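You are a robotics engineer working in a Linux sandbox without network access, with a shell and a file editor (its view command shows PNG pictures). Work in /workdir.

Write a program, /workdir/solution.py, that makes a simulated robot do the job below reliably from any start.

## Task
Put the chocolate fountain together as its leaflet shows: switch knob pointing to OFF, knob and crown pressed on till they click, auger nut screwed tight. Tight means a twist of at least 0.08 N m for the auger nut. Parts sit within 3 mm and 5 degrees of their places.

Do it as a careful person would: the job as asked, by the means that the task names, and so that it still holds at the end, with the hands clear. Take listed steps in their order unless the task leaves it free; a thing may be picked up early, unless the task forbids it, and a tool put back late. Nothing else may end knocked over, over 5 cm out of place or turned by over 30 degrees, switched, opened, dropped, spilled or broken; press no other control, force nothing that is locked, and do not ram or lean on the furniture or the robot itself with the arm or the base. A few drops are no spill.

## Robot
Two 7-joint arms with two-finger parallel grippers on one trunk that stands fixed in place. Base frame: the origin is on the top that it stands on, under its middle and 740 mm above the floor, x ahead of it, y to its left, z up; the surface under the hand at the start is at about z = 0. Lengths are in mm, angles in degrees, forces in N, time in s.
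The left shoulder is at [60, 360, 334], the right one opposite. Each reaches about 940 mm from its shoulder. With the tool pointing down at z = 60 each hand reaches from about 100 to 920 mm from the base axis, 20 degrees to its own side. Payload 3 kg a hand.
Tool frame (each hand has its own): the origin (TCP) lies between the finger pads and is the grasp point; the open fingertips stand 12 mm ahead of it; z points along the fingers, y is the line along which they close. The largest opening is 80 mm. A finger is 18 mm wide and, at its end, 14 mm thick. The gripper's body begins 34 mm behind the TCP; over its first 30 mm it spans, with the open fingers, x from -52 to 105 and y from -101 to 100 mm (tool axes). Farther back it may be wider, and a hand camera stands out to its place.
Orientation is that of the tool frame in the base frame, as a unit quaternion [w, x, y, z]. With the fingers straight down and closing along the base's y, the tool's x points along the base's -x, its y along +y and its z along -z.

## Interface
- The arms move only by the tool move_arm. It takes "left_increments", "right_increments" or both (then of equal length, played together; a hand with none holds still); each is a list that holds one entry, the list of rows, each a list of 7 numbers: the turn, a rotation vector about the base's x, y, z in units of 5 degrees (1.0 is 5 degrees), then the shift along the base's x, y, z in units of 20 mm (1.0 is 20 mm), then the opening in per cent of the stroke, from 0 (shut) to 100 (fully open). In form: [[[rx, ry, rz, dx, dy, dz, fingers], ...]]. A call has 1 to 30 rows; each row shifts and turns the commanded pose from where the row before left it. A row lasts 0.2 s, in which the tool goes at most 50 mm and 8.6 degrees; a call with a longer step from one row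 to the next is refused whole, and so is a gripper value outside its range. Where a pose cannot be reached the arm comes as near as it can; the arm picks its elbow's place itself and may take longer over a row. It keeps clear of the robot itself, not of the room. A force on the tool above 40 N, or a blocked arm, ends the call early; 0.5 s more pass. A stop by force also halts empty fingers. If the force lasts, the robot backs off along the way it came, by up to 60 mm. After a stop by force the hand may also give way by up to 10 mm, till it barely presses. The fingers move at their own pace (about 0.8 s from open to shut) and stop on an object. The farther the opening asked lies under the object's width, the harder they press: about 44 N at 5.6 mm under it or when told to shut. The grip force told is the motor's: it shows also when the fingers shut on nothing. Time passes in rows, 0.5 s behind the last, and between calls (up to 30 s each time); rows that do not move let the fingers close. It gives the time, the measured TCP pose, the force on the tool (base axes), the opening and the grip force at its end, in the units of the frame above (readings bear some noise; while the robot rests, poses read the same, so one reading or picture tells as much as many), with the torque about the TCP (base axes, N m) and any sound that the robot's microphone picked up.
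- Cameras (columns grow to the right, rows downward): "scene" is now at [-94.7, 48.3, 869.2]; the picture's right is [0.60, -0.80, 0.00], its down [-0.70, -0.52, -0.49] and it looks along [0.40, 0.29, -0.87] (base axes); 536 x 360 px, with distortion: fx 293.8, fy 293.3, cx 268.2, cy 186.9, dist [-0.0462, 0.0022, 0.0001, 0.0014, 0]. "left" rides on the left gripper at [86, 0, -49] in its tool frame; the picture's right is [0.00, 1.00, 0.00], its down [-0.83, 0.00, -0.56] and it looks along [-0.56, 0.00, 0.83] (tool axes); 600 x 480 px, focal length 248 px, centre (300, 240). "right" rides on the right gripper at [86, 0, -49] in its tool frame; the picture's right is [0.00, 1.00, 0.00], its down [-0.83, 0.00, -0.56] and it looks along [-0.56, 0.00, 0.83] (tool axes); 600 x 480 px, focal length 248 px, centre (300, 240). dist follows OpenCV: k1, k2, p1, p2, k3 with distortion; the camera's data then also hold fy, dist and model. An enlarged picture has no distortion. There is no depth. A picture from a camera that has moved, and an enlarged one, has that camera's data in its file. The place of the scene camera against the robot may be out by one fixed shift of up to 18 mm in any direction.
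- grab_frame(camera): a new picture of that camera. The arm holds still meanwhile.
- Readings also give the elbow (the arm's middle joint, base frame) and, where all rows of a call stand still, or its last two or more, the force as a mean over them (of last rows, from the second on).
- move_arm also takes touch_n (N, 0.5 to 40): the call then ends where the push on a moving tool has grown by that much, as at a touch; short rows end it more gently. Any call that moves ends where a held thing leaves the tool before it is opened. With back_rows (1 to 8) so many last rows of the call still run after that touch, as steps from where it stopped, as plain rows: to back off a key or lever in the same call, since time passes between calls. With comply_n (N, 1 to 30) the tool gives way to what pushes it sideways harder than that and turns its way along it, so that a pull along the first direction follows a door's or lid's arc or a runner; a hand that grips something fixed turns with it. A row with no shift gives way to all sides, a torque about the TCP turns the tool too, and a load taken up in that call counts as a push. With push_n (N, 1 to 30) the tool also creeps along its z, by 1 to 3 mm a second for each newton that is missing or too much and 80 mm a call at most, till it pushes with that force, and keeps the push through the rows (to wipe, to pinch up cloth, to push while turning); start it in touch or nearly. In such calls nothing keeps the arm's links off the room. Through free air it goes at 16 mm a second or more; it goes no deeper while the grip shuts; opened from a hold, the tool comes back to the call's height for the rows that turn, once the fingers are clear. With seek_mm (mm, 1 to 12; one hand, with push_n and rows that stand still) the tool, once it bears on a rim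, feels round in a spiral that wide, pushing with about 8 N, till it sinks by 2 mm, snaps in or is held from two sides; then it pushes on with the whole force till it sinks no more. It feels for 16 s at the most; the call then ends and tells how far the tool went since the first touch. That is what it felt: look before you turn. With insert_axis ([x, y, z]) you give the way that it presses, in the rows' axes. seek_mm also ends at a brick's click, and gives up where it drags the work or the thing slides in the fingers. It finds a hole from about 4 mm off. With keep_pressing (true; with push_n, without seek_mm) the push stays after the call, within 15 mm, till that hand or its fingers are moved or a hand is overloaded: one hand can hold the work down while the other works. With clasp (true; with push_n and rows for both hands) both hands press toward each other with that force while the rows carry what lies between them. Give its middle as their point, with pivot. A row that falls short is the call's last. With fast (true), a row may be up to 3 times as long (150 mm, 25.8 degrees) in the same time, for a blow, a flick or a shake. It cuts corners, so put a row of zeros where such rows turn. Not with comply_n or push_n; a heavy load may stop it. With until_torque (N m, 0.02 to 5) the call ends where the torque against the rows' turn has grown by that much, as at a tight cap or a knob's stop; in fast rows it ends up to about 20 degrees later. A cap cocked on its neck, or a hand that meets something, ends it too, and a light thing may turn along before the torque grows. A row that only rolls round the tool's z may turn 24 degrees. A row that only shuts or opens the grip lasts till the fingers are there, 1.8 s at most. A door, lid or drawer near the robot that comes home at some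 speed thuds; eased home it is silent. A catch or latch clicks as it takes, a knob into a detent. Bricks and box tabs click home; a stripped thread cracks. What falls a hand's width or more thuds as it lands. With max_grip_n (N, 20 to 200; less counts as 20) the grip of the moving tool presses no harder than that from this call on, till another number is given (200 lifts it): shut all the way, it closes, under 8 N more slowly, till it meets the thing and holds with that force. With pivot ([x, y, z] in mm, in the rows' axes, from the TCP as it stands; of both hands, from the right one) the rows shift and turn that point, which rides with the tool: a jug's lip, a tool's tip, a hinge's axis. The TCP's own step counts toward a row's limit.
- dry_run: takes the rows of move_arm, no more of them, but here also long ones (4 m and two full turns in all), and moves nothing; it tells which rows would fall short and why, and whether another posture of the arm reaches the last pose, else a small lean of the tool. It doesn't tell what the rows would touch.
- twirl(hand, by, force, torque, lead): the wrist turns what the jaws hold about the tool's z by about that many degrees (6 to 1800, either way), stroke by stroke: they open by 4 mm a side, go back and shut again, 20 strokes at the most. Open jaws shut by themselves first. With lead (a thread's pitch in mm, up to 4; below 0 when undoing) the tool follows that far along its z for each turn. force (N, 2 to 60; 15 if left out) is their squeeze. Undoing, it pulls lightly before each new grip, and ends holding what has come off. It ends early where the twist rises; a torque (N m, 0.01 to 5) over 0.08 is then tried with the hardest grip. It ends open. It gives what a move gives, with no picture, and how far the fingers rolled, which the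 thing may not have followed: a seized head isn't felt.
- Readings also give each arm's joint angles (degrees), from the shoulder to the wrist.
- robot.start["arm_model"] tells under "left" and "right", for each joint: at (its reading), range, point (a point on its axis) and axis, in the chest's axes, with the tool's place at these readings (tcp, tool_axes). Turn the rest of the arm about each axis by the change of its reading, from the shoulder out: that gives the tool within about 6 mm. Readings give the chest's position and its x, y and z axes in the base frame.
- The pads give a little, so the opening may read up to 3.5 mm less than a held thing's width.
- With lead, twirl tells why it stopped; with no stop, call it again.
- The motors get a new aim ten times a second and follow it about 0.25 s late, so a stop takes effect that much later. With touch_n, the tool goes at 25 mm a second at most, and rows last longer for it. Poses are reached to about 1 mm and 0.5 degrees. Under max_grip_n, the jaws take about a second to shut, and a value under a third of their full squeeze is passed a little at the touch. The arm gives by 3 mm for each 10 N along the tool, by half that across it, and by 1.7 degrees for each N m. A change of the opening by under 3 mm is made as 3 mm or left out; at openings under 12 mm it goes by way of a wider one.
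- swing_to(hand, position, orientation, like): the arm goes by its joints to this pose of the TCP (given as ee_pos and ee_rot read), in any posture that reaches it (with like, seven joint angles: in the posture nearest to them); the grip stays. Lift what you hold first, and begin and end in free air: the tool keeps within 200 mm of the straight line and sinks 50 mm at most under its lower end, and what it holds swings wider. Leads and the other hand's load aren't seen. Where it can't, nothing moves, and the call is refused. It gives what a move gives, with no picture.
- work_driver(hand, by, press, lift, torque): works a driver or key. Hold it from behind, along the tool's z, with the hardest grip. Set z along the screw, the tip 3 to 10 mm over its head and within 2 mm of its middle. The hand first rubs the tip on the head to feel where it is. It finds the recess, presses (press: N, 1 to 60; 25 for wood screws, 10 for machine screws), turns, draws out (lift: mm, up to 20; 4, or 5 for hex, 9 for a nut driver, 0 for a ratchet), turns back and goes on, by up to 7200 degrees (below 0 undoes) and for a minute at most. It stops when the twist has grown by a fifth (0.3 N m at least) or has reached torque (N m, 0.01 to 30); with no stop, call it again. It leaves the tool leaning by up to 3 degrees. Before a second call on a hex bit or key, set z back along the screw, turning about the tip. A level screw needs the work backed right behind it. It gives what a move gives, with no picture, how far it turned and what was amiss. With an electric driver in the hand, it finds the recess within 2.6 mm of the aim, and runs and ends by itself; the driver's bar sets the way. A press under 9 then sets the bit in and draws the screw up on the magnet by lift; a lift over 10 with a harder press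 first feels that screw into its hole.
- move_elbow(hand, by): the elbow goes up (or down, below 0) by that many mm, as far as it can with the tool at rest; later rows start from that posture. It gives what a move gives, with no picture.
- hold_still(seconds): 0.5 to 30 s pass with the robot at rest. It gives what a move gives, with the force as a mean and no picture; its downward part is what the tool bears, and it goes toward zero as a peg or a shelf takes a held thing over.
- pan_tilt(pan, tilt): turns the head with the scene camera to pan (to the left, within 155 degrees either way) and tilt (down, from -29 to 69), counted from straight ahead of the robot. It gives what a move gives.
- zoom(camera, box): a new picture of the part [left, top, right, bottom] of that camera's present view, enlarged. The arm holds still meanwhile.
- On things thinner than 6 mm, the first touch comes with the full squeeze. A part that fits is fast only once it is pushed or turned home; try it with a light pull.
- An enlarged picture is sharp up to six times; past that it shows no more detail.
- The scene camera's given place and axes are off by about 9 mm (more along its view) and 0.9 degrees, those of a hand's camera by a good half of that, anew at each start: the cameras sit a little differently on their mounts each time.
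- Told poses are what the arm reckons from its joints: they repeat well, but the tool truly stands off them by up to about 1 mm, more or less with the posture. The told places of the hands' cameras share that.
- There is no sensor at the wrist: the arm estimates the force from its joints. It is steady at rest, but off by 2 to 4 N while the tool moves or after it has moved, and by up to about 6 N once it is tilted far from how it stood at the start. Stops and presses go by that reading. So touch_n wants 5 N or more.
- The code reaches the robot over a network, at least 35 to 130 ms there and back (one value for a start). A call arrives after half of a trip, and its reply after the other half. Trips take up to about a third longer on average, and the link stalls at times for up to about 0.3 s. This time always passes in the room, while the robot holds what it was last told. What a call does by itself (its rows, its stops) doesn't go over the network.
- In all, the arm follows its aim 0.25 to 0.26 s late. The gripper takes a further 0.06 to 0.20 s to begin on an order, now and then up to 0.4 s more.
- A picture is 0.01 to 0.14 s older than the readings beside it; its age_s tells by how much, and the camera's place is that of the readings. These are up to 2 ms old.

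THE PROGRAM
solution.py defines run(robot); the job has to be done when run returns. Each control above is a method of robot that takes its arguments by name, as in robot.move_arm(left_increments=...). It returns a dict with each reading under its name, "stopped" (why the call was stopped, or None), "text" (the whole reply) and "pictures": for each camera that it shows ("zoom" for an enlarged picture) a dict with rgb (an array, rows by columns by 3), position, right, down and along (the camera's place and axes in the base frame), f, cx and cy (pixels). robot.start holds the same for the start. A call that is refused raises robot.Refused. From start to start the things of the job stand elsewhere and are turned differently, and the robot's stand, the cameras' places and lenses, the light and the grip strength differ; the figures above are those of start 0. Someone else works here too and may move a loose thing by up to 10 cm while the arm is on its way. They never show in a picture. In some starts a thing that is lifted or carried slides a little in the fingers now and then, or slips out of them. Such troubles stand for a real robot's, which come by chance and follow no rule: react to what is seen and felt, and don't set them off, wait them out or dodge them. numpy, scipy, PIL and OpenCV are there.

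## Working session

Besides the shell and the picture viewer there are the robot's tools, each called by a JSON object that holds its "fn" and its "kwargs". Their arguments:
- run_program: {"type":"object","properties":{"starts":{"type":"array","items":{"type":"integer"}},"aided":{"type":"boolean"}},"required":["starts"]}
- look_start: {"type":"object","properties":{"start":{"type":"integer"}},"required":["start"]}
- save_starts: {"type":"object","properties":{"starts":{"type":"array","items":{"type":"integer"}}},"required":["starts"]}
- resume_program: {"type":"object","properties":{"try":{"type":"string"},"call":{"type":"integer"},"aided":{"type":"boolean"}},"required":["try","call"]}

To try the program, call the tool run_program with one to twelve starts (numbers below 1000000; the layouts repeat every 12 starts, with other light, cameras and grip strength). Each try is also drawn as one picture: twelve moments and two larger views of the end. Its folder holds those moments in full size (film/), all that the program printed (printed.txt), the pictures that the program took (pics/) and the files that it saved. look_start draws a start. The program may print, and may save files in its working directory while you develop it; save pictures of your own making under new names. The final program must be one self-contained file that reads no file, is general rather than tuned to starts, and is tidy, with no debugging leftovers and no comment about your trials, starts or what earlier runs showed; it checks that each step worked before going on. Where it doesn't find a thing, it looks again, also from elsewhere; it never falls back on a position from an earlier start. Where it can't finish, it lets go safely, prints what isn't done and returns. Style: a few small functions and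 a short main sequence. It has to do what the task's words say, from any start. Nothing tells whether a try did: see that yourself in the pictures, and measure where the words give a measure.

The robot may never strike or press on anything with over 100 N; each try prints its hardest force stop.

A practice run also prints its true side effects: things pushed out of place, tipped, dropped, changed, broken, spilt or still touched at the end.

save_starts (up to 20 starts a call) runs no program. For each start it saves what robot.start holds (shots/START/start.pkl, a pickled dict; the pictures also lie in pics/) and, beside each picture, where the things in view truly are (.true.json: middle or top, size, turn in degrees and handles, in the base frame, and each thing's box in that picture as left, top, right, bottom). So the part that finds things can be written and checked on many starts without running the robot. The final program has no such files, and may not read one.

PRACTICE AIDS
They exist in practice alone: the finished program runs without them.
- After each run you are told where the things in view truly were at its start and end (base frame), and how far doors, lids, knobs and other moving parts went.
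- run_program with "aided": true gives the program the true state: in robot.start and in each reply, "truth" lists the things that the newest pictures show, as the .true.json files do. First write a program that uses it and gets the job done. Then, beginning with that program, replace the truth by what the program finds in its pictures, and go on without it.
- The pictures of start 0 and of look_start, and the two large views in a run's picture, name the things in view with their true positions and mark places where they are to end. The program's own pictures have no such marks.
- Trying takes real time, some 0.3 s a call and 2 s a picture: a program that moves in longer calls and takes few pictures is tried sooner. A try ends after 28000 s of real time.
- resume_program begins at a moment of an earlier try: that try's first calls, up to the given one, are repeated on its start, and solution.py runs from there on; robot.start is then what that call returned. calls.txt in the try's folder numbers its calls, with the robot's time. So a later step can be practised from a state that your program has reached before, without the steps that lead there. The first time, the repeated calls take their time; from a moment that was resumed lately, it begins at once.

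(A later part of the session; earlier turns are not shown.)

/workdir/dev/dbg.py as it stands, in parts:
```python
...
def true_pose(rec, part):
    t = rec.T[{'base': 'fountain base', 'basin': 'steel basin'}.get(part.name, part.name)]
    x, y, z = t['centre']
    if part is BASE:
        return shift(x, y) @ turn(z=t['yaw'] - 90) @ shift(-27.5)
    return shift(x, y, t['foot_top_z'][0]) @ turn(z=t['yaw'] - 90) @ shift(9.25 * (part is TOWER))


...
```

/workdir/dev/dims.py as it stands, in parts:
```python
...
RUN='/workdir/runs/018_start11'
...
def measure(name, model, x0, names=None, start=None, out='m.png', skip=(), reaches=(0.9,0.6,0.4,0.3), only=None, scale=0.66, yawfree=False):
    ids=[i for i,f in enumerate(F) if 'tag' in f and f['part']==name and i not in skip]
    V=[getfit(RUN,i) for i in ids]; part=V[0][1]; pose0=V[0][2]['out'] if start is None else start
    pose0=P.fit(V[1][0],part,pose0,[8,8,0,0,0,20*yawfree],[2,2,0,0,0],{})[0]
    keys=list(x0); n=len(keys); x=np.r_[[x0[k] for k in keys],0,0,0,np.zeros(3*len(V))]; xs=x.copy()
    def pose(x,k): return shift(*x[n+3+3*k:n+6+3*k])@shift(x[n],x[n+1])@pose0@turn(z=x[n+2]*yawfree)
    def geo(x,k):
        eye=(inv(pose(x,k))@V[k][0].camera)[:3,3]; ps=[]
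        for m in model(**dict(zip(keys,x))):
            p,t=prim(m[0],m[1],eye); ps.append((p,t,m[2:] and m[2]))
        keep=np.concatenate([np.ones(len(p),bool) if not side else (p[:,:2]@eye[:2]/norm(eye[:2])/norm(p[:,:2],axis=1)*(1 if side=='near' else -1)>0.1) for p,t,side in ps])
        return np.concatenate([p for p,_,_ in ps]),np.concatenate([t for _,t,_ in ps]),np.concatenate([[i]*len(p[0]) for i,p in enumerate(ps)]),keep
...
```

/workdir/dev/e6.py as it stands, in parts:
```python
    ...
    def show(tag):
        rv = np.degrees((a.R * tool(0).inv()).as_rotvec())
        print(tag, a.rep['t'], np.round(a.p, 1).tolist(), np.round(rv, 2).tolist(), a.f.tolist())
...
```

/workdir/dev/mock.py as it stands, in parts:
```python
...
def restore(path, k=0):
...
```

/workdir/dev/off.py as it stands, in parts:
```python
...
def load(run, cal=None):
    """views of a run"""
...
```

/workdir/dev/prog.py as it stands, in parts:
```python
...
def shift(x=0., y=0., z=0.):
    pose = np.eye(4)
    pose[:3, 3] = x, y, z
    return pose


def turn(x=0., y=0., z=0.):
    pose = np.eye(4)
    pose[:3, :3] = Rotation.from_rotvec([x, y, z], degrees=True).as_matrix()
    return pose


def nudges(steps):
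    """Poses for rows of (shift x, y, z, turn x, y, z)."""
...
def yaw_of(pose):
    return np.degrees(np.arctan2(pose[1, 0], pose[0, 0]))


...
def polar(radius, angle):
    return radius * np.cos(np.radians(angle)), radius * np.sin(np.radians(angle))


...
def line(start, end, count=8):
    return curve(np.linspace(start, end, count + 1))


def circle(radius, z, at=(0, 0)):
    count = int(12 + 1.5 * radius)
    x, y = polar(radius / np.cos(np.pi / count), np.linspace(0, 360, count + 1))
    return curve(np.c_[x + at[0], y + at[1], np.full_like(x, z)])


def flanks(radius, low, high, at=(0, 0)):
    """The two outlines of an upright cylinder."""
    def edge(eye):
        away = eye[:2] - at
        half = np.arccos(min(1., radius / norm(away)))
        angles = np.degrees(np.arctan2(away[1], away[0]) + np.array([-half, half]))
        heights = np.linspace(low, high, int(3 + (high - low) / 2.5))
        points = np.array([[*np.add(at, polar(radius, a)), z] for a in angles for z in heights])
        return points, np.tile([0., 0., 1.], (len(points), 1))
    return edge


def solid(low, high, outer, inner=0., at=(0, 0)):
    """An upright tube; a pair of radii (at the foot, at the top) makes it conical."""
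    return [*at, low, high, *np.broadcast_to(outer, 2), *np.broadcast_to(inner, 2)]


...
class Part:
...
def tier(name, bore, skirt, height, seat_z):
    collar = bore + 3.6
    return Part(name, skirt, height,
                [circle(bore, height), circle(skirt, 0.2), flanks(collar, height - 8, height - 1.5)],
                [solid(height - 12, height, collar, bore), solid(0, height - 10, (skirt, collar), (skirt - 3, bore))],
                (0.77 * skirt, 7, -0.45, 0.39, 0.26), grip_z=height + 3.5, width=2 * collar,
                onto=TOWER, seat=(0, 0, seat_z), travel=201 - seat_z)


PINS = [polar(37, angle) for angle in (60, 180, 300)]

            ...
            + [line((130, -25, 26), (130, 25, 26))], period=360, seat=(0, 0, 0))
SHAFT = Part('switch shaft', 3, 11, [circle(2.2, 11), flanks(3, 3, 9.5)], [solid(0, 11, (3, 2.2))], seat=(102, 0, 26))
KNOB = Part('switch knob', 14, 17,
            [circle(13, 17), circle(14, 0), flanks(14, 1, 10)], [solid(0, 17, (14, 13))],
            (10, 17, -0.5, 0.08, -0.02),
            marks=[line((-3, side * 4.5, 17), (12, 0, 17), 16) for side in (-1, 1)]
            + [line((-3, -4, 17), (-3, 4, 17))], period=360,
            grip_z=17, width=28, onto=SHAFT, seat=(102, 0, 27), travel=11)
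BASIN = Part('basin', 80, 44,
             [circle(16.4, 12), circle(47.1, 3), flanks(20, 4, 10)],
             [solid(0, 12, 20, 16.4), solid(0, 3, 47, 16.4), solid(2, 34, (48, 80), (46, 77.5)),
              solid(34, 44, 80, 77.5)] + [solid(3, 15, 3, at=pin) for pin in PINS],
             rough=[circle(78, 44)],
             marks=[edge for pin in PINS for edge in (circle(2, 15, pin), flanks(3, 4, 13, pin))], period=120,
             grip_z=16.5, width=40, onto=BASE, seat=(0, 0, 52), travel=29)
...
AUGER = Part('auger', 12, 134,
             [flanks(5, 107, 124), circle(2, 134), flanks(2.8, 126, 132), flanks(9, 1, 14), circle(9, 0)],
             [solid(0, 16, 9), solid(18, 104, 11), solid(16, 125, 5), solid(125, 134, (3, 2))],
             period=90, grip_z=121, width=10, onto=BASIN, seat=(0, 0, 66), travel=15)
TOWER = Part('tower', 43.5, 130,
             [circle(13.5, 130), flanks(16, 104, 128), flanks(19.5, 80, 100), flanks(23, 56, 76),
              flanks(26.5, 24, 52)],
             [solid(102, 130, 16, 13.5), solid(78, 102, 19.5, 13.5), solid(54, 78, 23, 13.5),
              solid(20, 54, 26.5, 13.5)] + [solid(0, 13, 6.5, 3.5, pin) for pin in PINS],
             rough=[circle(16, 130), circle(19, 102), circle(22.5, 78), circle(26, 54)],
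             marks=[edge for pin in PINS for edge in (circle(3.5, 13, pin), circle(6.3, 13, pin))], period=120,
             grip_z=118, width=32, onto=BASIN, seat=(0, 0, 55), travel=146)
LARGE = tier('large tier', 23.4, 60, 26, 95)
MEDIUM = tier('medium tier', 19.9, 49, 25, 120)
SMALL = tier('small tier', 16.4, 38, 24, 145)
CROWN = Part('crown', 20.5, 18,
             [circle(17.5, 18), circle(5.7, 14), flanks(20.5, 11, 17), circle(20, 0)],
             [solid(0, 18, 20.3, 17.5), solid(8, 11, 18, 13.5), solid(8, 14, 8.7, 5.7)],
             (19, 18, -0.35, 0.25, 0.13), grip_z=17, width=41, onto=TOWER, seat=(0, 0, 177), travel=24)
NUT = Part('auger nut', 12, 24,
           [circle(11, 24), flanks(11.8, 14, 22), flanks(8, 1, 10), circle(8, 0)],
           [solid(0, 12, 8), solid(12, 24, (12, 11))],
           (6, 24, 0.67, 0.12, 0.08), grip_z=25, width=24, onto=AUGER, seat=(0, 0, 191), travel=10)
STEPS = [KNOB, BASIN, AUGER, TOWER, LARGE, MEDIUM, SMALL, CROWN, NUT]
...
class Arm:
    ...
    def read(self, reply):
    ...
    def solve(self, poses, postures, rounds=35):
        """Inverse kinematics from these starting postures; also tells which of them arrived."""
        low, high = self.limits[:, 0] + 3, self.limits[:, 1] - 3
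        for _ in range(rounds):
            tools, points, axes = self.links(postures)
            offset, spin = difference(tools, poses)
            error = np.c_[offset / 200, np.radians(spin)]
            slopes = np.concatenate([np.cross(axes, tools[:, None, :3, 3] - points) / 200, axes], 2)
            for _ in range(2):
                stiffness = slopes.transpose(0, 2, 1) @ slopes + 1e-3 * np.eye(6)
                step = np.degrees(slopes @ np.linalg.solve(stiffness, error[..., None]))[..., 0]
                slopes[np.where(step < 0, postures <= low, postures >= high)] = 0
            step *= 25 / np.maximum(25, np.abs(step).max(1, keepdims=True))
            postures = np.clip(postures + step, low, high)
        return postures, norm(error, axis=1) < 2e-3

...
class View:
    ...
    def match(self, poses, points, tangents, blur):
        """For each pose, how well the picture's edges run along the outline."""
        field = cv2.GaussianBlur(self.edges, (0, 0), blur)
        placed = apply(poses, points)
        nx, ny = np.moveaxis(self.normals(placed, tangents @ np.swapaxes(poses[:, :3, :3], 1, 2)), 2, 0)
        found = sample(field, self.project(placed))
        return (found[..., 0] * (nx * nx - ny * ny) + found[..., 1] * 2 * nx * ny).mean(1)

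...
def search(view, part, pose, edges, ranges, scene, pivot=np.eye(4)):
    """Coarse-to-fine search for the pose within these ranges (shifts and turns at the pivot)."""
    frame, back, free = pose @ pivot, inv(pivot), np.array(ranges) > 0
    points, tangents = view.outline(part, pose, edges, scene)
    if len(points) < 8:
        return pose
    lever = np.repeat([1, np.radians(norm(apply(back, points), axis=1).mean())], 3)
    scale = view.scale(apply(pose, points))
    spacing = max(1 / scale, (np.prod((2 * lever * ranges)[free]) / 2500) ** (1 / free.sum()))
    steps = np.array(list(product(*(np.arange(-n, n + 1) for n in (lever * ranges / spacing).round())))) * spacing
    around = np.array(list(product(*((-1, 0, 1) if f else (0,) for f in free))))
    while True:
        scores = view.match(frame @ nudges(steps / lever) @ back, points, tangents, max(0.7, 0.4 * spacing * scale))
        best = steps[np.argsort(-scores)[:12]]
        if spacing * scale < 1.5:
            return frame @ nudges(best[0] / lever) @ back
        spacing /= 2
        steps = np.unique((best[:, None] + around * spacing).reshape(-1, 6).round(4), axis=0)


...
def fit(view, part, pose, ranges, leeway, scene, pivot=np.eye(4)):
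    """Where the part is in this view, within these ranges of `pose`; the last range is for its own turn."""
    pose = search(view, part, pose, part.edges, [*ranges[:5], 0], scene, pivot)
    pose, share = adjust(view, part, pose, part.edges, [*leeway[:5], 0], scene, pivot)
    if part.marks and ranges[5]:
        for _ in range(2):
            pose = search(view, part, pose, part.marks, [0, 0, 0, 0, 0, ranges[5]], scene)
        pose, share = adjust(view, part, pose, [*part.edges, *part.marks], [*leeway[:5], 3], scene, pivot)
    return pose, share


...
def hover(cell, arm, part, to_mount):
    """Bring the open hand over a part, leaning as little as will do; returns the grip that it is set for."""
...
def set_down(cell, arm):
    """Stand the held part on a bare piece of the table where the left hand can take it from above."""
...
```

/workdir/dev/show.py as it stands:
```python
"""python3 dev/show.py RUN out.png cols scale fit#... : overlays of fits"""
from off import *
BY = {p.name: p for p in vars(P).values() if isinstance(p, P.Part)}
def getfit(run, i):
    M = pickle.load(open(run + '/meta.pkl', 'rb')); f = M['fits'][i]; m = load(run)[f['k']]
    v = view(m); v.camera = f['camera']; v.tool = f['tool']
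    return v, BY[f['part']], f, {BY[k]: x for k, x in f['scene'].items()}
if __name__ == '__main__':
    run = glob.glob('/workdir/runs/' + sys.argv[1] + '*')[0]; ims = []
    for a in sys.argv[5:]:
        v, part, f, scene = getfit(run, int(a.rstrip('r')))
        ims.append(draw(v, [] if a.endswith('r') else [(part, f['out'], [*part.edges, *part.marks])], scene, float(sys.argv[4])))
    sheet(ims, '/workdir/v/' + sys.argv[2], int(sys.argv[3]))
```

View /workdir/v/m3.png

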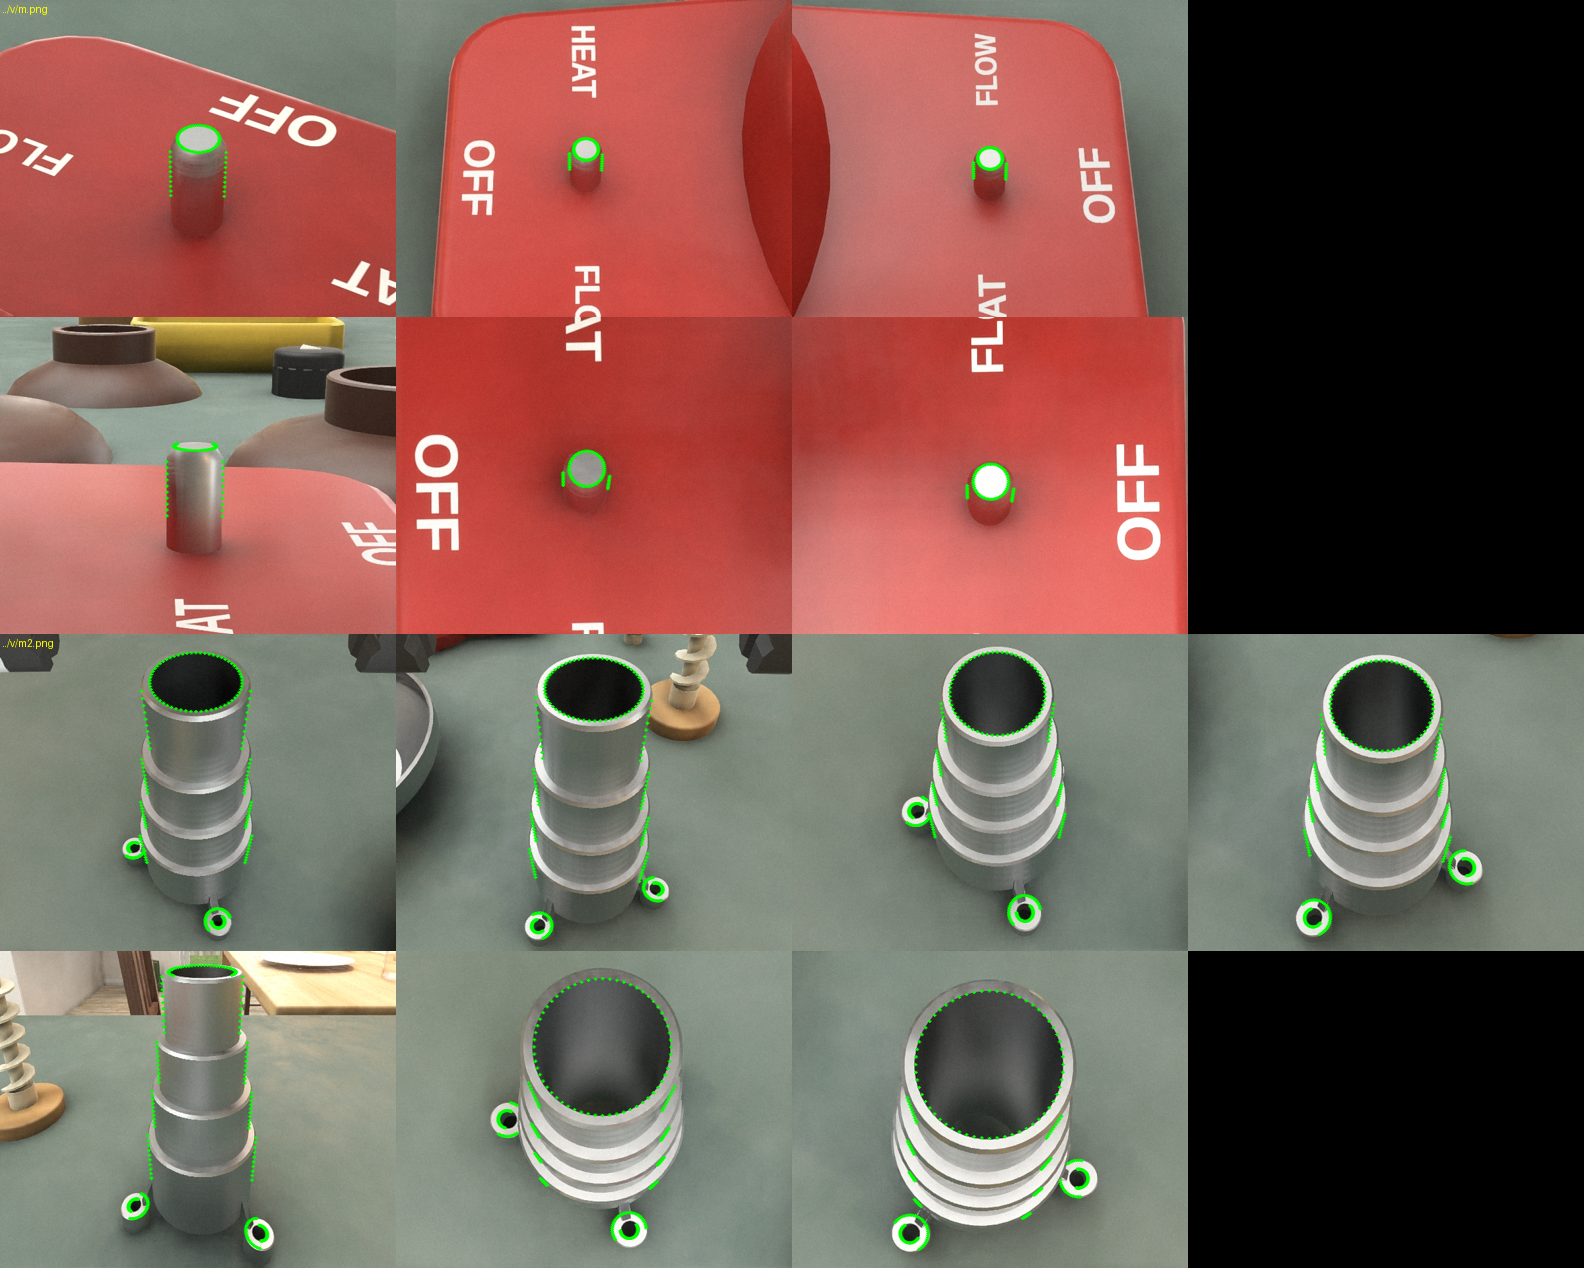

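```bash
cd /workdir/dev; python3 show.py 018 m.png 3 1 78r 79r 80r 81r 82r 83r
```

```text
(no output)
```

View /workdir/v/m.png

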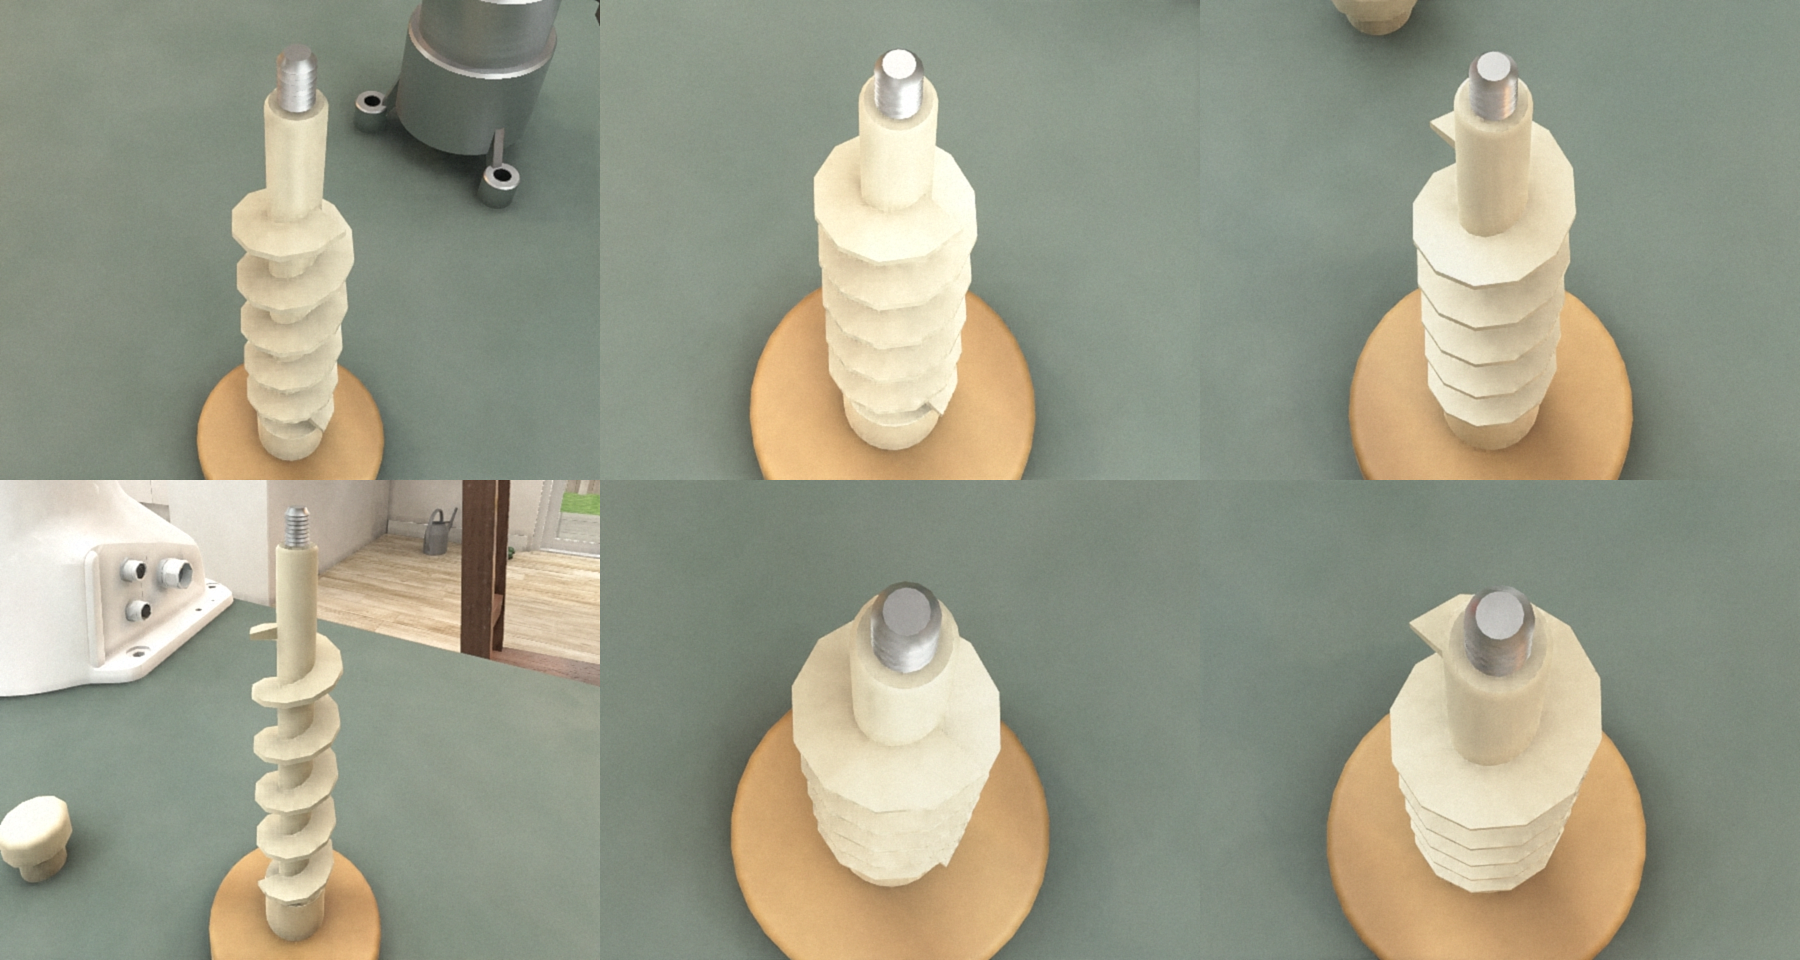

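```bash
cd /workdir/dev && cat > t12.py <<'E'
from dims import *
import dims
_p=dims.prim
def prim2(kind,v,eye):
    if kind=='h':
        r,z0,pitch=v; a=np.radians(np.arange(61)*30.); V=np.c_[r*np.cos(a),r*np.sin(a),z0+pitch*np.arange(61)/12]
        d=np.diff(V,axis=0); return np.concatenate([V[:-1]+s*d for s in (.2,.5,.8)]),np.tile(d/norm(d,axis=1,keepdims=True),(3,1))
    return _p(kind,v,eye)
dims.prim=prim2
P.AUGER.solids=[P.solid(0,16,9),P.solid(18,100,10.5),P.solid(16,125,5),P.solid(125,134,(3,2))]
v,part,f,sc=getfit(RUN,81)
base=P.fit(getfit(RUN,79)[0],part,f['out'],[8,8,0,0,0,0],[2,2,0,0,0],{})[0]; print(base[:3,3])
base=shift(*base[:3,3])@turn(z=138)
best=[]
for z0 in np.arange(14,24,.5):
  for pitch in np.arange(16,19,.2):
    s=0
    for i in (78,81,80):
        v=getfit(RUN,i)[0]
        p,t=prim2('h',(12,z0,pitch),None); eye=(inv(base)@v.camera)[:3,3]; m=p[:,:2]@eye[:2]>0
        s+=v.match(base[None],p[m],t[m],1.)[0]
    best.append((s,z0,pitch))
print(sorted(best)[-5:])
_,z0,pitch=max(best)
measure('auger',lambda R,z0,pitch,s,rt,h,st,hub,rb,sz,sr:[('h',(R,z0,pitch)),('f',(s,108,123)),('c',(rt,h)),('f',(st,126.5,131.5)),('f',(hub,1,13)),('c',(rb,0),'near'),('c',(sr,sz),'near')],dict(R=12,z0=z0,pitch=pitch,s=5,rt=2,h=134,st=2.9,hub=9,rb=9,sz=124.5,sr=4.6),start=base,yawfree=True,scale=1)
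E
sed -i 's/    pose0=P.fit(V\[1\]\[0\],part,pose0,\[8,8,0,0,0,20\*yawfree\]/    pose0=P.fit(V[1][0],part,pose0,[8,8,0,0,0,20*yawfree]/' dims.py; python3 t12.py
```

```text
[147.83 621.87  12.  ]
[(np.float64(1.1761259782131757), np.float64(23.5), np.float64(17.999999999999993)), (np.float64(1.1943295859727512), np.float64(23.0), np.float64(17.799999999999994)), (np.float64(1.2020614840507908), np.float64(23.0), np.float64(17.999999999999993)), (np.float64(1.2473330784256147), np.float64(23.5), np.float64(17.599999999999994)), (np.float64(1.3008503650233356), np.float64(23.5), np.float64(17.799999999999994))]
auger {'R': 12.12, 'z0': 25.17, 'pitch': 17.39, 's': 5.01, 'rt': 2.02, 'h': 133.73, 'st': 3.0, 'hub': 9.52, 'rb': 9.56, 'sz': 124.8, 'sr': 4.42} xy yaw [147.69 622.03] 137.8
   78 (20, 0, 90) [-0.06 -0.    0.04]  0.02/0.08(101/117) -0.01/0.04(20/20) -0.00/0.03(59/60)  0.00/0.07(19/20) -0.05/0.05(13/16) -0.01/0.02(28/28) -0.01/0.02(28/28)
   79 (110, 0, 90) [0.13 0.03 0.05] -0.00/0.07(95/120) -0.03/0.03(18/20) -0.01/0.03(60/60)  0.00/0.03(20/20)  0.02/0.02(5/10) -0.01/0.03(27/28) -0.03/0.04(28/28)
   80 (110, 0, 270) [-0.17  0.01 -0.34] -0.03/0.07(94/118) -0.02/0.04(20/20)  0.02/0.02(60/60)  0.06/0.08(19/20)  0.23/0.23(2/10)  0.04/0.06(27/28)  0.06/0.07(23/28)
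   81 (25, 35, 210) [0.33 0.21 0.34]  0.02/0.17(103/119)  0.14/0.21(20/20) -0.00/0.06(37/47) -0.25/0.38(12/20) -0.28/0.28(18/20) -0.02/0.15(28/28) -0.01/0.09(25/28)
   82 (20, -34, 90) [ 0.04 -0.31 -0.07] -0.01/0.17(69/125)  0.05/0.05(11/20) -0.02/0.02(60/60) -0.06/0.06(20/20)    -     0.06/0.19(18/22)  0.01/0.03(26/28)
   83 (20, -34, 270) [-0.37 -0.05 -0.51] -0.01/0.10(88/118)  0.02/0.06(15/20)  0.01/0.03(60/60)  0.01/0.07(20/20)    -    -0.04/0.11(16/22)  0.04/0.08(24/28)
```

View /workdir/v/m.png

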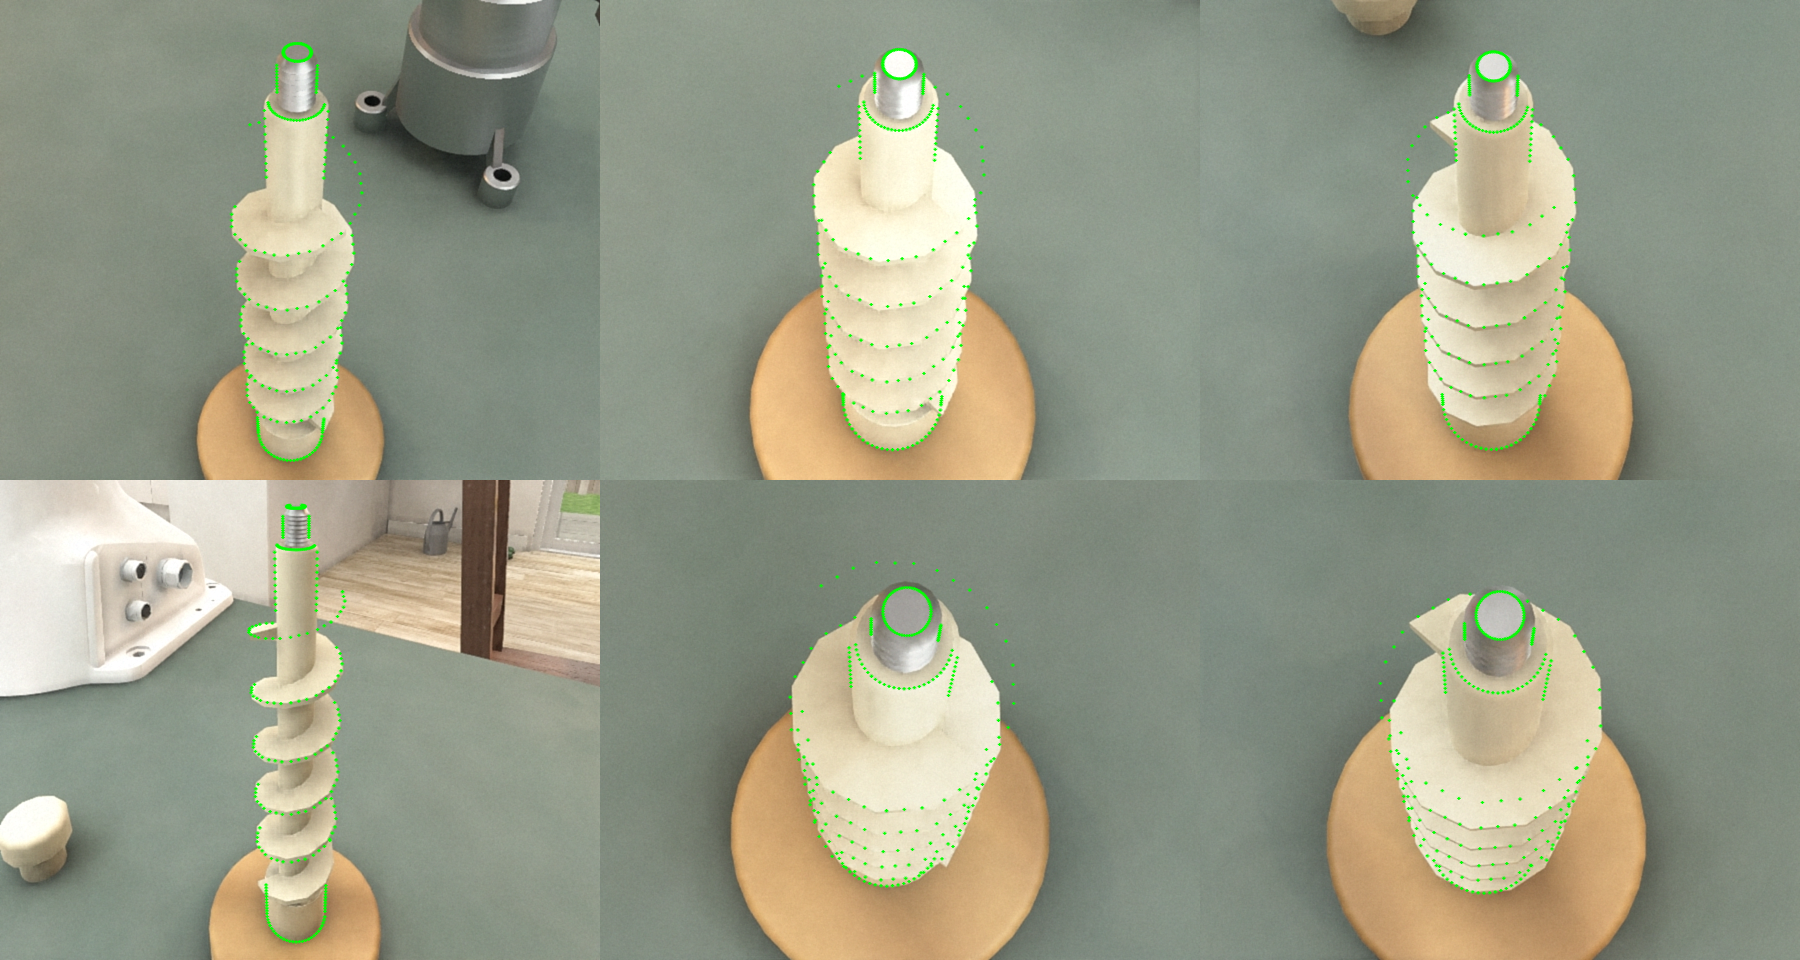

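```bash
cd /workdir/dev; python3 show.py 018 m.png 2 1.3 10r 11r 12r 13r
```

```text
(no output)
```

View /workdir/v/m.png

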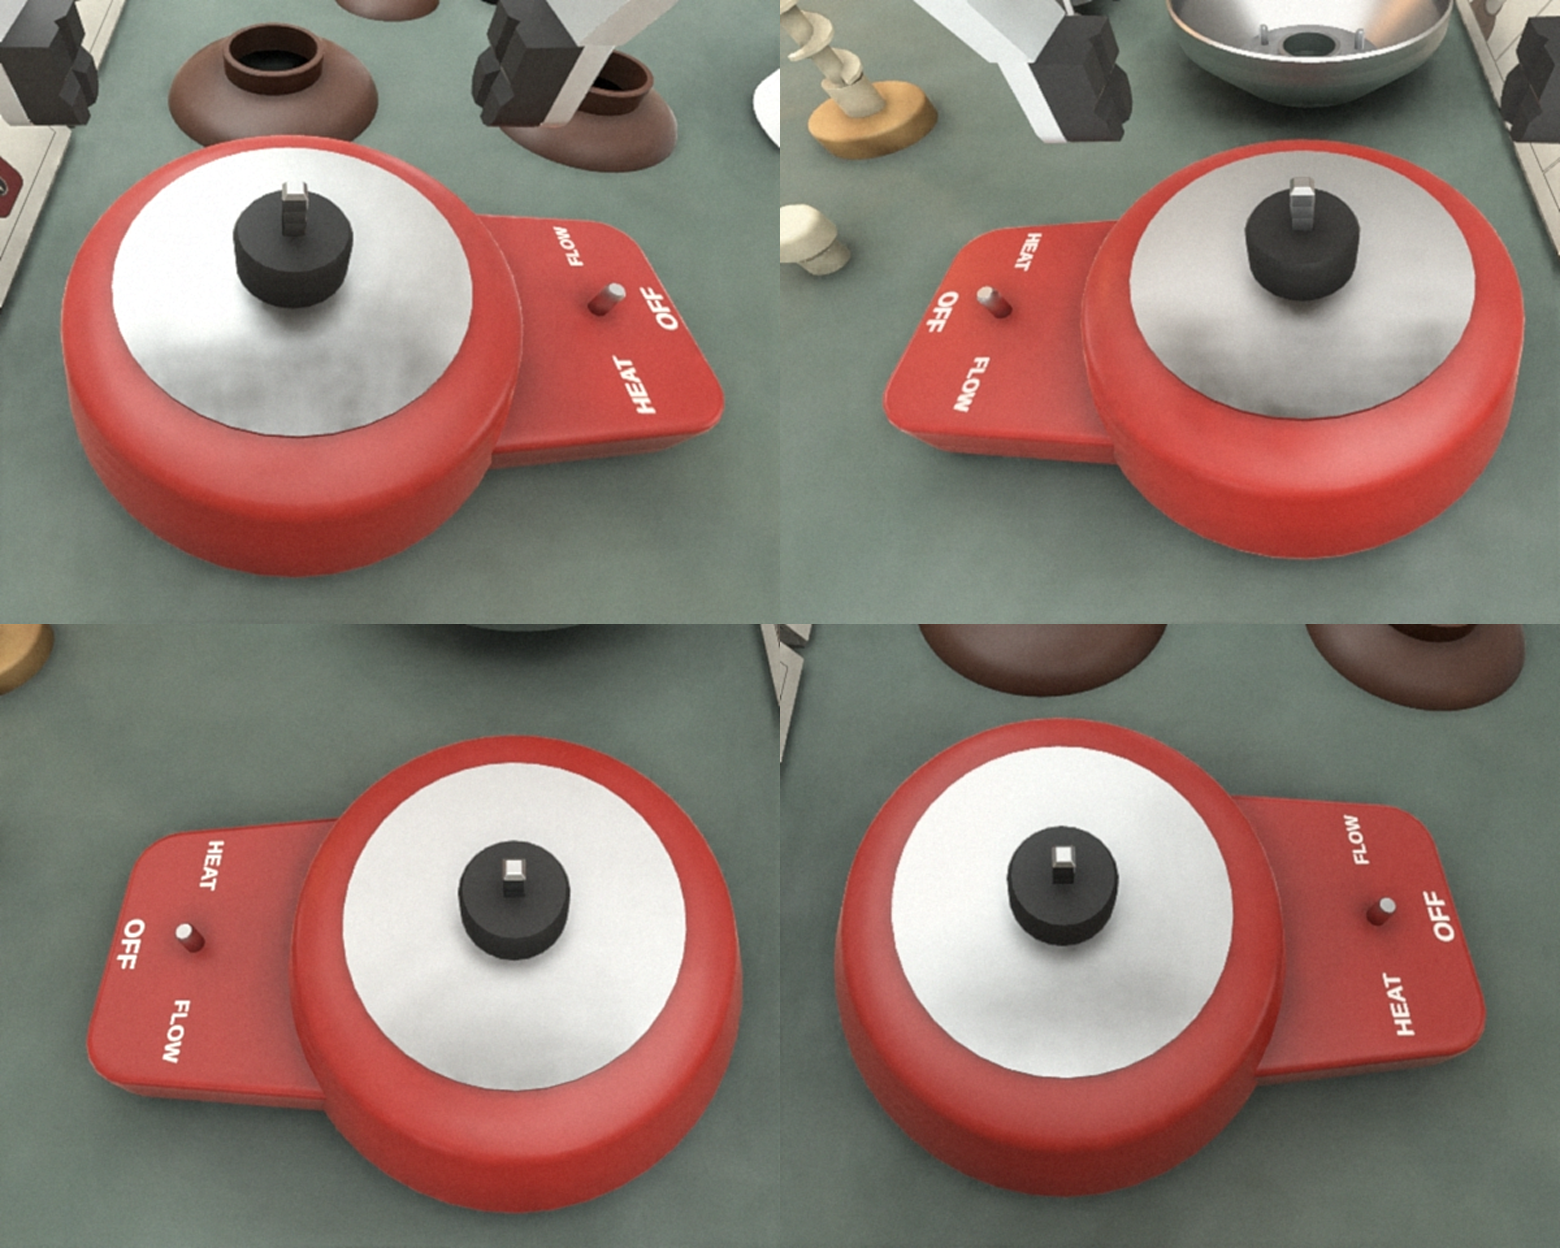

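```bash
cd /workdir && python3 - <<'E'
s=open('src/2_parts.py').read()
s=s.replace('''def flanks(''','''def skyline(radius, z):
    """The far half of a circle: the outline of a rounded top."""
    def edge(eye):
        points, tangents = circle(radius, z)(eye)
        far = points[:, :2] @ eye[:2] < 0
        return points[far], tangents[far]
    return edge


def flanks(''')
s=s.replace('''    collar = bore + 3.6
    return Part(name, skirt, height,
                [circle(bore, height), circle(skirt, 0.2), flanks(collar, height - 8, height - 1.5)],''','''    collar = bore + 3.3
    return Part(name, skirt, height,
                [circle(bore, height), circle(skirt, 0), flanks(collar, height - 8, height - 1.5)],''')
s=s.replace("PINS = [polar(37, angle) for angle in (60, 180, 300)]","PINS = [polar(36, angle) for angle in (60, 180, 300)]\nFLIGHT = [(*polar(12.1, 30 * k), 16.6 + 1.45 * k) for k in range(61)]")
s=s.replace("[circle(2.2, 11), flanks(3, 3, 9.5)]","[circle(2.25, 11), flanks(3, 3, 9.5)]")
s=s.replace('''            [circle(13, 17), circle(14, 0), flanks(14, 1, 10)], [solid(0, 17, (14, 13))],''','''            [skyline(13.15, 16.2), circle(13.7, 0), flanks(13.85, 1, 10)], [solid(0, 16, (13.7, 13))],''')
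s=s.replace('''[line((-3, side * 4.5, 17), (12, 0, 17), 16) for side in (-1, 1)]
            + [line((-3, -4, 17), (-3, 4, 17))]''','''[line((-2.1, side * 4.1, 17.5), (12.3, 0, 17.5), 16) for side in (-1, 1)]
            + [line((-2.1, -4, 17.5), (-2.1, 4, 17.5))]''')
s=s.replace("[circle(16.4, 12), circle(47.1, 3), flanks(20, 4, 10)]","[circle(16.45, 12), circle(47.1, 3), flanks(20, 4, 10)]")
s=s.replace("[solid(3, 15, 3, at=pin) for pin in PINS]","[solid(3, 14, (3, 2), at=pin) for pin in PINS]")
s=s.replace("(circle(2, 15, pin), flanks(3, 4, 13, pin))","(circle(2.05, 14, pin), flanks(3, 4, 12, pin))")
s=s.replace('''             [flanks(5, 107, 124), circle(2, 134), flanks(2.8, 126, 132), flanks(9, 1, 14), circle(9, 0)],
             [solid(0, 16, 9), solid(18, 104, 11), solid(16, 125, 5), solid(125, 134, (3, 2))],
             period=90,''','''             [flanks(5, 107, 124), circle(2, 134), flanks(3, 126, 132), flanks(9.5, 1, 13), circle(9.5, 0)],
             [solid(0, 16, 9.5), solid(18, 100, 10.5), solid(16, 125, 5), solid(125, 134, (3, 2))],
             marks=[line(start, end, 3) for start, end in zip(FLIGHT, FLIGHT[1:])], period=90,''')
s=s.replace("TOWER = Part('tower', 43.5, 130,\n             [circle(13.5, 130)","TOWER = Part('tower', 42.5, 130,\n             [circle(13.35, 130)")
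s=s.replace("[solid(0, 13, 6.5, 3.5, pin) for pin in PINS]","[solid(0, 12, 6.5, 3.4, pin) for pin in PINS]")
s=s.replace("(circle(3.5, 13, pin), circle(6.3, 13, pin))","(circle(3.35, 12, pin), circle(6.4, 11.7, pin))")
s=s.replace("'large tier', 23.4,","'large tier', 23.45,").replace("'medium tier', 19.9,","'medium tier', 19.95,").replace("'small tier', 16.4,","'small tier', 16.45,")
s=s.replace('''             [circle(17.5, 18), circle(5.7, 14), flanks(20.5, 11, 17), circle(20, 0)],
             [solid(0, 18, 20.3, 17.5), solid(8, 11, 18, 13.5), solid(8, 14, 8.7, 5.7)],''','''             [circle(17.45, 18), circle(5.9, 13.5), flanks(20.5, 13, 17), skyline(20.4, 17.8), circle(19.5, 0.3)],
             [solid(0, 17.8, (19.5, 20.3), 17.5), solid(8, 11, 18, 13.5), solid(8, 13.5, 8.7, 5.9)],''')
s=s.replace('''           [circle(11, 24), flanks(11.8, 14, 22), flanks(8, 1, 10), circle(8, 0)],
           [solid(0, 12, 8), solid(12, 24, (12, 11))],''','''           [skyline(11.25, 22.6), flanks(11.85, 14, 21), circle(11.8, 12.5), flanks(8, 1, 8), circle(8, 0)],
           [solid(0, 12, 8), solid(12.5, 22.4, (11.8, 11))],''')
s=s.replace("NUT = Part('auger nut', 12, 24,","NUT = Part('auger nut', 12, 23,").replace("(6, 24, 0.67","(6, 23, 0.67").replace("grip_z=25, width=24","grip_z=24, width=24")
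open('src/2_parts.py','w').write(s)

s=open('src/4_vision.py').read()
s=s.replace('''    """Coarse-to-fine search for the pose within these ranges (shifts and turns at the pivot)."""''','''    """Coarse-to-fine search within these ranges (shifts and turns at the pivot): the best pose and its score."""''')
s=s.replace('''    if len(points) < 8:
        return pose
    lever''','''    if len(points) < 8:
        return pose, -1.
    lever''')
s=s.replace("            return frame @ nudges(best[0] / lever) @ back\n","            return frame @ nudges(best[0] / lever) @ back, scores.max()\n")
s=s.replace("[*ranges[:5], 0], scene, pivot)\n    pose, share","[*ranges[:5], 0], scene, pivot)[0]\n    pose, share")
s=s.replace('''        for _ in range(2):
            pose = search(view, part, pose, part.marks, [0, 0, 0, 0, 0, ranges[5]], scene)
''','''        span = min(ranges[5], 30)
        pose = max((search(view, part, pose @ turn(z=angle), part.marks, [0, 0, 0, 0, 0, span], scene)
                    for angle in range(span - ranges[5], ranges[5], 2 * span)), key=lambda found: found[1])[0]
''')
open('src/4_vision.py','w').write(s)
E
sed -i 's/shift(9.25 \*/shift(9. */' dev/dbg.py dev/off.py; dev/build.sh; cd dev; cat > t13.py <<'E'
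from show import *
RUN='/workdir/runs/018_start11'
F=pickle.load(open(RUN+'/meta.pkl','rb'))['fits']
rng=np.random.default_rng(0)
for i,f in enumerate(F):
    if 'tag' not in f or f['tag'][1]>0: continue
    v,part,f,scene=getfit(RUN,i)
    p=f['out'] if part is not P.LARGE else shift(360,317)
    t=time.time()
    out,share=P.fit(v,part,shift(*rng.uniform(-3,3,2))@p@turn(z=rng.uniform(0,360)),[10,10,0,0,0,180],[2,2,1,0,0],scene)
    print(i,part.name,f['tag'],out[:3,3],round(P.yaw_of(out)%(part.period if part is not P.AUGER and part.period else 360),1) if part.marks else '',round(share,2),round(time.time()-t,1))
E
python3 t13.py; cat > t10.py <<'E'
from mock import *
from prog import *
import prog
r,c=restore('/workdir/runs/015_start0/ck_cal.pkl')
arm=c.left; part=KNOB
grip=hover(c,arm,part,False)
arm.part,arm.held,arm.opening=part,inv(grip),0; del c.where[part]
_p=prog.plan
def plan(*a,**k):
    o=_p(*a,**k); print(len(o),[(round(x[0]),x[1],x[2][-1].round()) for x in o[:5]], a[2][0][0][:3,3]); return o
prog.plan=plan
prog.check_hold=lambda *a:None
set_down(c,arm)
E
python3 t10.py
```

```text
870 solution.py
24 switch knob (20, 0, 90) [231.41 196.88  -0.26] 274.3 0.98 0.2
25 switch knob (20, 0, 270) [231.52 196.67  -0.28] 273.9 0.98 0.2
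26 switch knob (110, 0, 90) [231.76 196.94  -0.47] 274.3 0.96 0.2
27 switch knob (110, 0, 270) [231.56 197.03  -0.27] 273.8 0.99 0.2
29 switch knob (20, -34, 270) [230.94 196.93  -0.05] 274.3 0.93 0.2
30 crown (20, 0, 270) [402.74 137.98  -0.43]  0.99 0.2
31 crown (110, 0, 90) [403.03 137.96  -0.48]  0.98 0.1
32 crown (110, 0, 270) [402.94 138.06  -0.69]  0.97 0.1
34 crown (20, -34, 90) [403.04 138.21  -0.59]  0.99 0.1
35 small tier (20, 0, 90) [310.28 195.4   -0.48]  0.91 0.1
36 small tier (20, 0, 270) [309.97 195.19  -0.24]  0.96 0.1
37 small tier (110, 0, 90) [310.39 195.    -0.69]  0.97 0.1
38 small tier (110, 0, 270) [310.37 195.03  -0.33]  0.97 0.1
40 small tier (20, -34, 90) [310.11 195.32  -0.21]  0.97 0.1
41 small tier (20, -34, 270) [309.77 195.47  -0.34]  0.93 0.2
42 large tier (20, 0, 90) [360.08 317.11  -0.44]  0.89 0.1
43 large tier (20, 0, 270) [359.86 317.14  -0.37]  0.88 0.1
44 large tier (110, 0, 90) [360.06 316.95  -0.44]  0.78 0.2
45 large tier (110, 0, 270) [360.03 317.29  -0.17]  0.8 0.2
47 large tier (20, -34, 90) [359.97 317.02  -0.42]  0.92 0.2
48 large tier (20, -34, 270) [359.69 317.04  -0.12]  0.93 0.2
49 medium tier (20, 0, 180) [221.53 333.52  -0.3 ]  0.91 0.1
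50 medium tier (110, 0, 120) [221.42 333.23  -0.24]  0.92 0.2
51 medium tier (110, 0, 300) [221.2  333.5   -0.22]  0.88 0.2
53 switch shaft (20, 0, 210) [281.05 479.73  26.04]  1.0 0.0
54 switch shaft (110, 0, 90) [280.99 479.39  26.05]  1.0 0.0
55 switch shaft (110, 0, 270) [280.87 479.9   26.1 ]  1.0 0.0
57 switch shaft (20, -34, 90) [281.25 479.54  25.97]  0.88 0.0
58 switch shaft (20, -34, 270) [280.93 480.06  26.03]  1.0 0.0
59 auger nut (20, 0, 120) [174.66 524.27  -0.13]  0.93 0.1
60 auger nut (110, 0, 90) [175.1  523.85   0.17]  0.94 0.1
61 auger nut (110, 0, 270) [174.55 524.11   0.19]  0.92 0.1
63 auger nut (20, -34, 330) [174.15 524.45   0.83]  0.92 0.1
64 basin (20, 0, 90) [386.16 690.58  -0.02] 84.6 0.95 0.3
65 basin (20, 0, 270) [385.77 690.28  -0.28] 84.6 0.96 0.3
66 basin (110, 0, 90) [386.1  690.05  -0.72] 84.6 0.98 0.3
67 basin (110, 0, 270) [385.88 690.37  -0.7 ] 84.6 0.98 0.3
69 basin (20, -34, 90) [386.32 689.83  -0.56] 84.7 0.92 0.3
70 basin (20, -34, 270) [385.54 690.15  -0.36] 84.7 0.98 0.3
71 tower (20, 0, 90) [217.14 760.48  -0.32] 108.0 0.88 0.3
72 tower (20, 0, 270) [216.71 760.64  -0.33] 107.8 0.91 0.3
73 tower (110, 0, 90) [217.13 760.54  -0.35] 108.0 0.93 0.3
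74 tower (110, 0, 270) [216.88 760.63  -0.46] 107.8 0.96 0.3
76 tower (20, -34, 90) [217.45 759.83  -0.11] 108.4 0.88 0.3
77 tower (20, -34, 270) [216.65 760.44   0.16] 108.1 0.98 0.3
78 auger (20, 0, 90) [147.69 622.01  11.82] 317.7 0.83 0.3
79 auger (110, 0, 90) [147.89 622.01  11.86] 317.8 0.81 0.3
80 auger (110, 0, 270) [147.57 621.82  11.03] 317.2 0.89 0.4
82 auger (20, -34, 90) [147.92 621.7   11.81] 318.4 0.7 0.6
83 auger (20, -34, 270) [147.33 622.03  11.47] 317.7 0.78 0.6
  swing left [224.7 281.  173.4] [ 32.4 -14.9  -3.1 162.8  -4.4  78.9 -10. ]
  swing left [141.3 215.3  88.4] [ 56.2   7.2   0.1 160.5   4.6  67.2   1.2]
0 [] [490.  209.5  23.9]Traceback (most recent call last):
  File "/workdir/dev/t10.py", line 13, in <module>
    set_down(c,arm)
    ~~~~~~~~^^^^^^^
  File "/workdir/dev/prog.py", line 837, in set_down
    pose = turns[reach(cell, arm, chains)]
                 ~~~~~^^^^^^^^^^^^^^^^^^^
  File "/workdir/dev/prog.py", line 440, in reach
    raise OutOfReach(f'the {arm.side} arm cannot reach the place')
prog.OutOfReach: the left arm cannot reach the place
```

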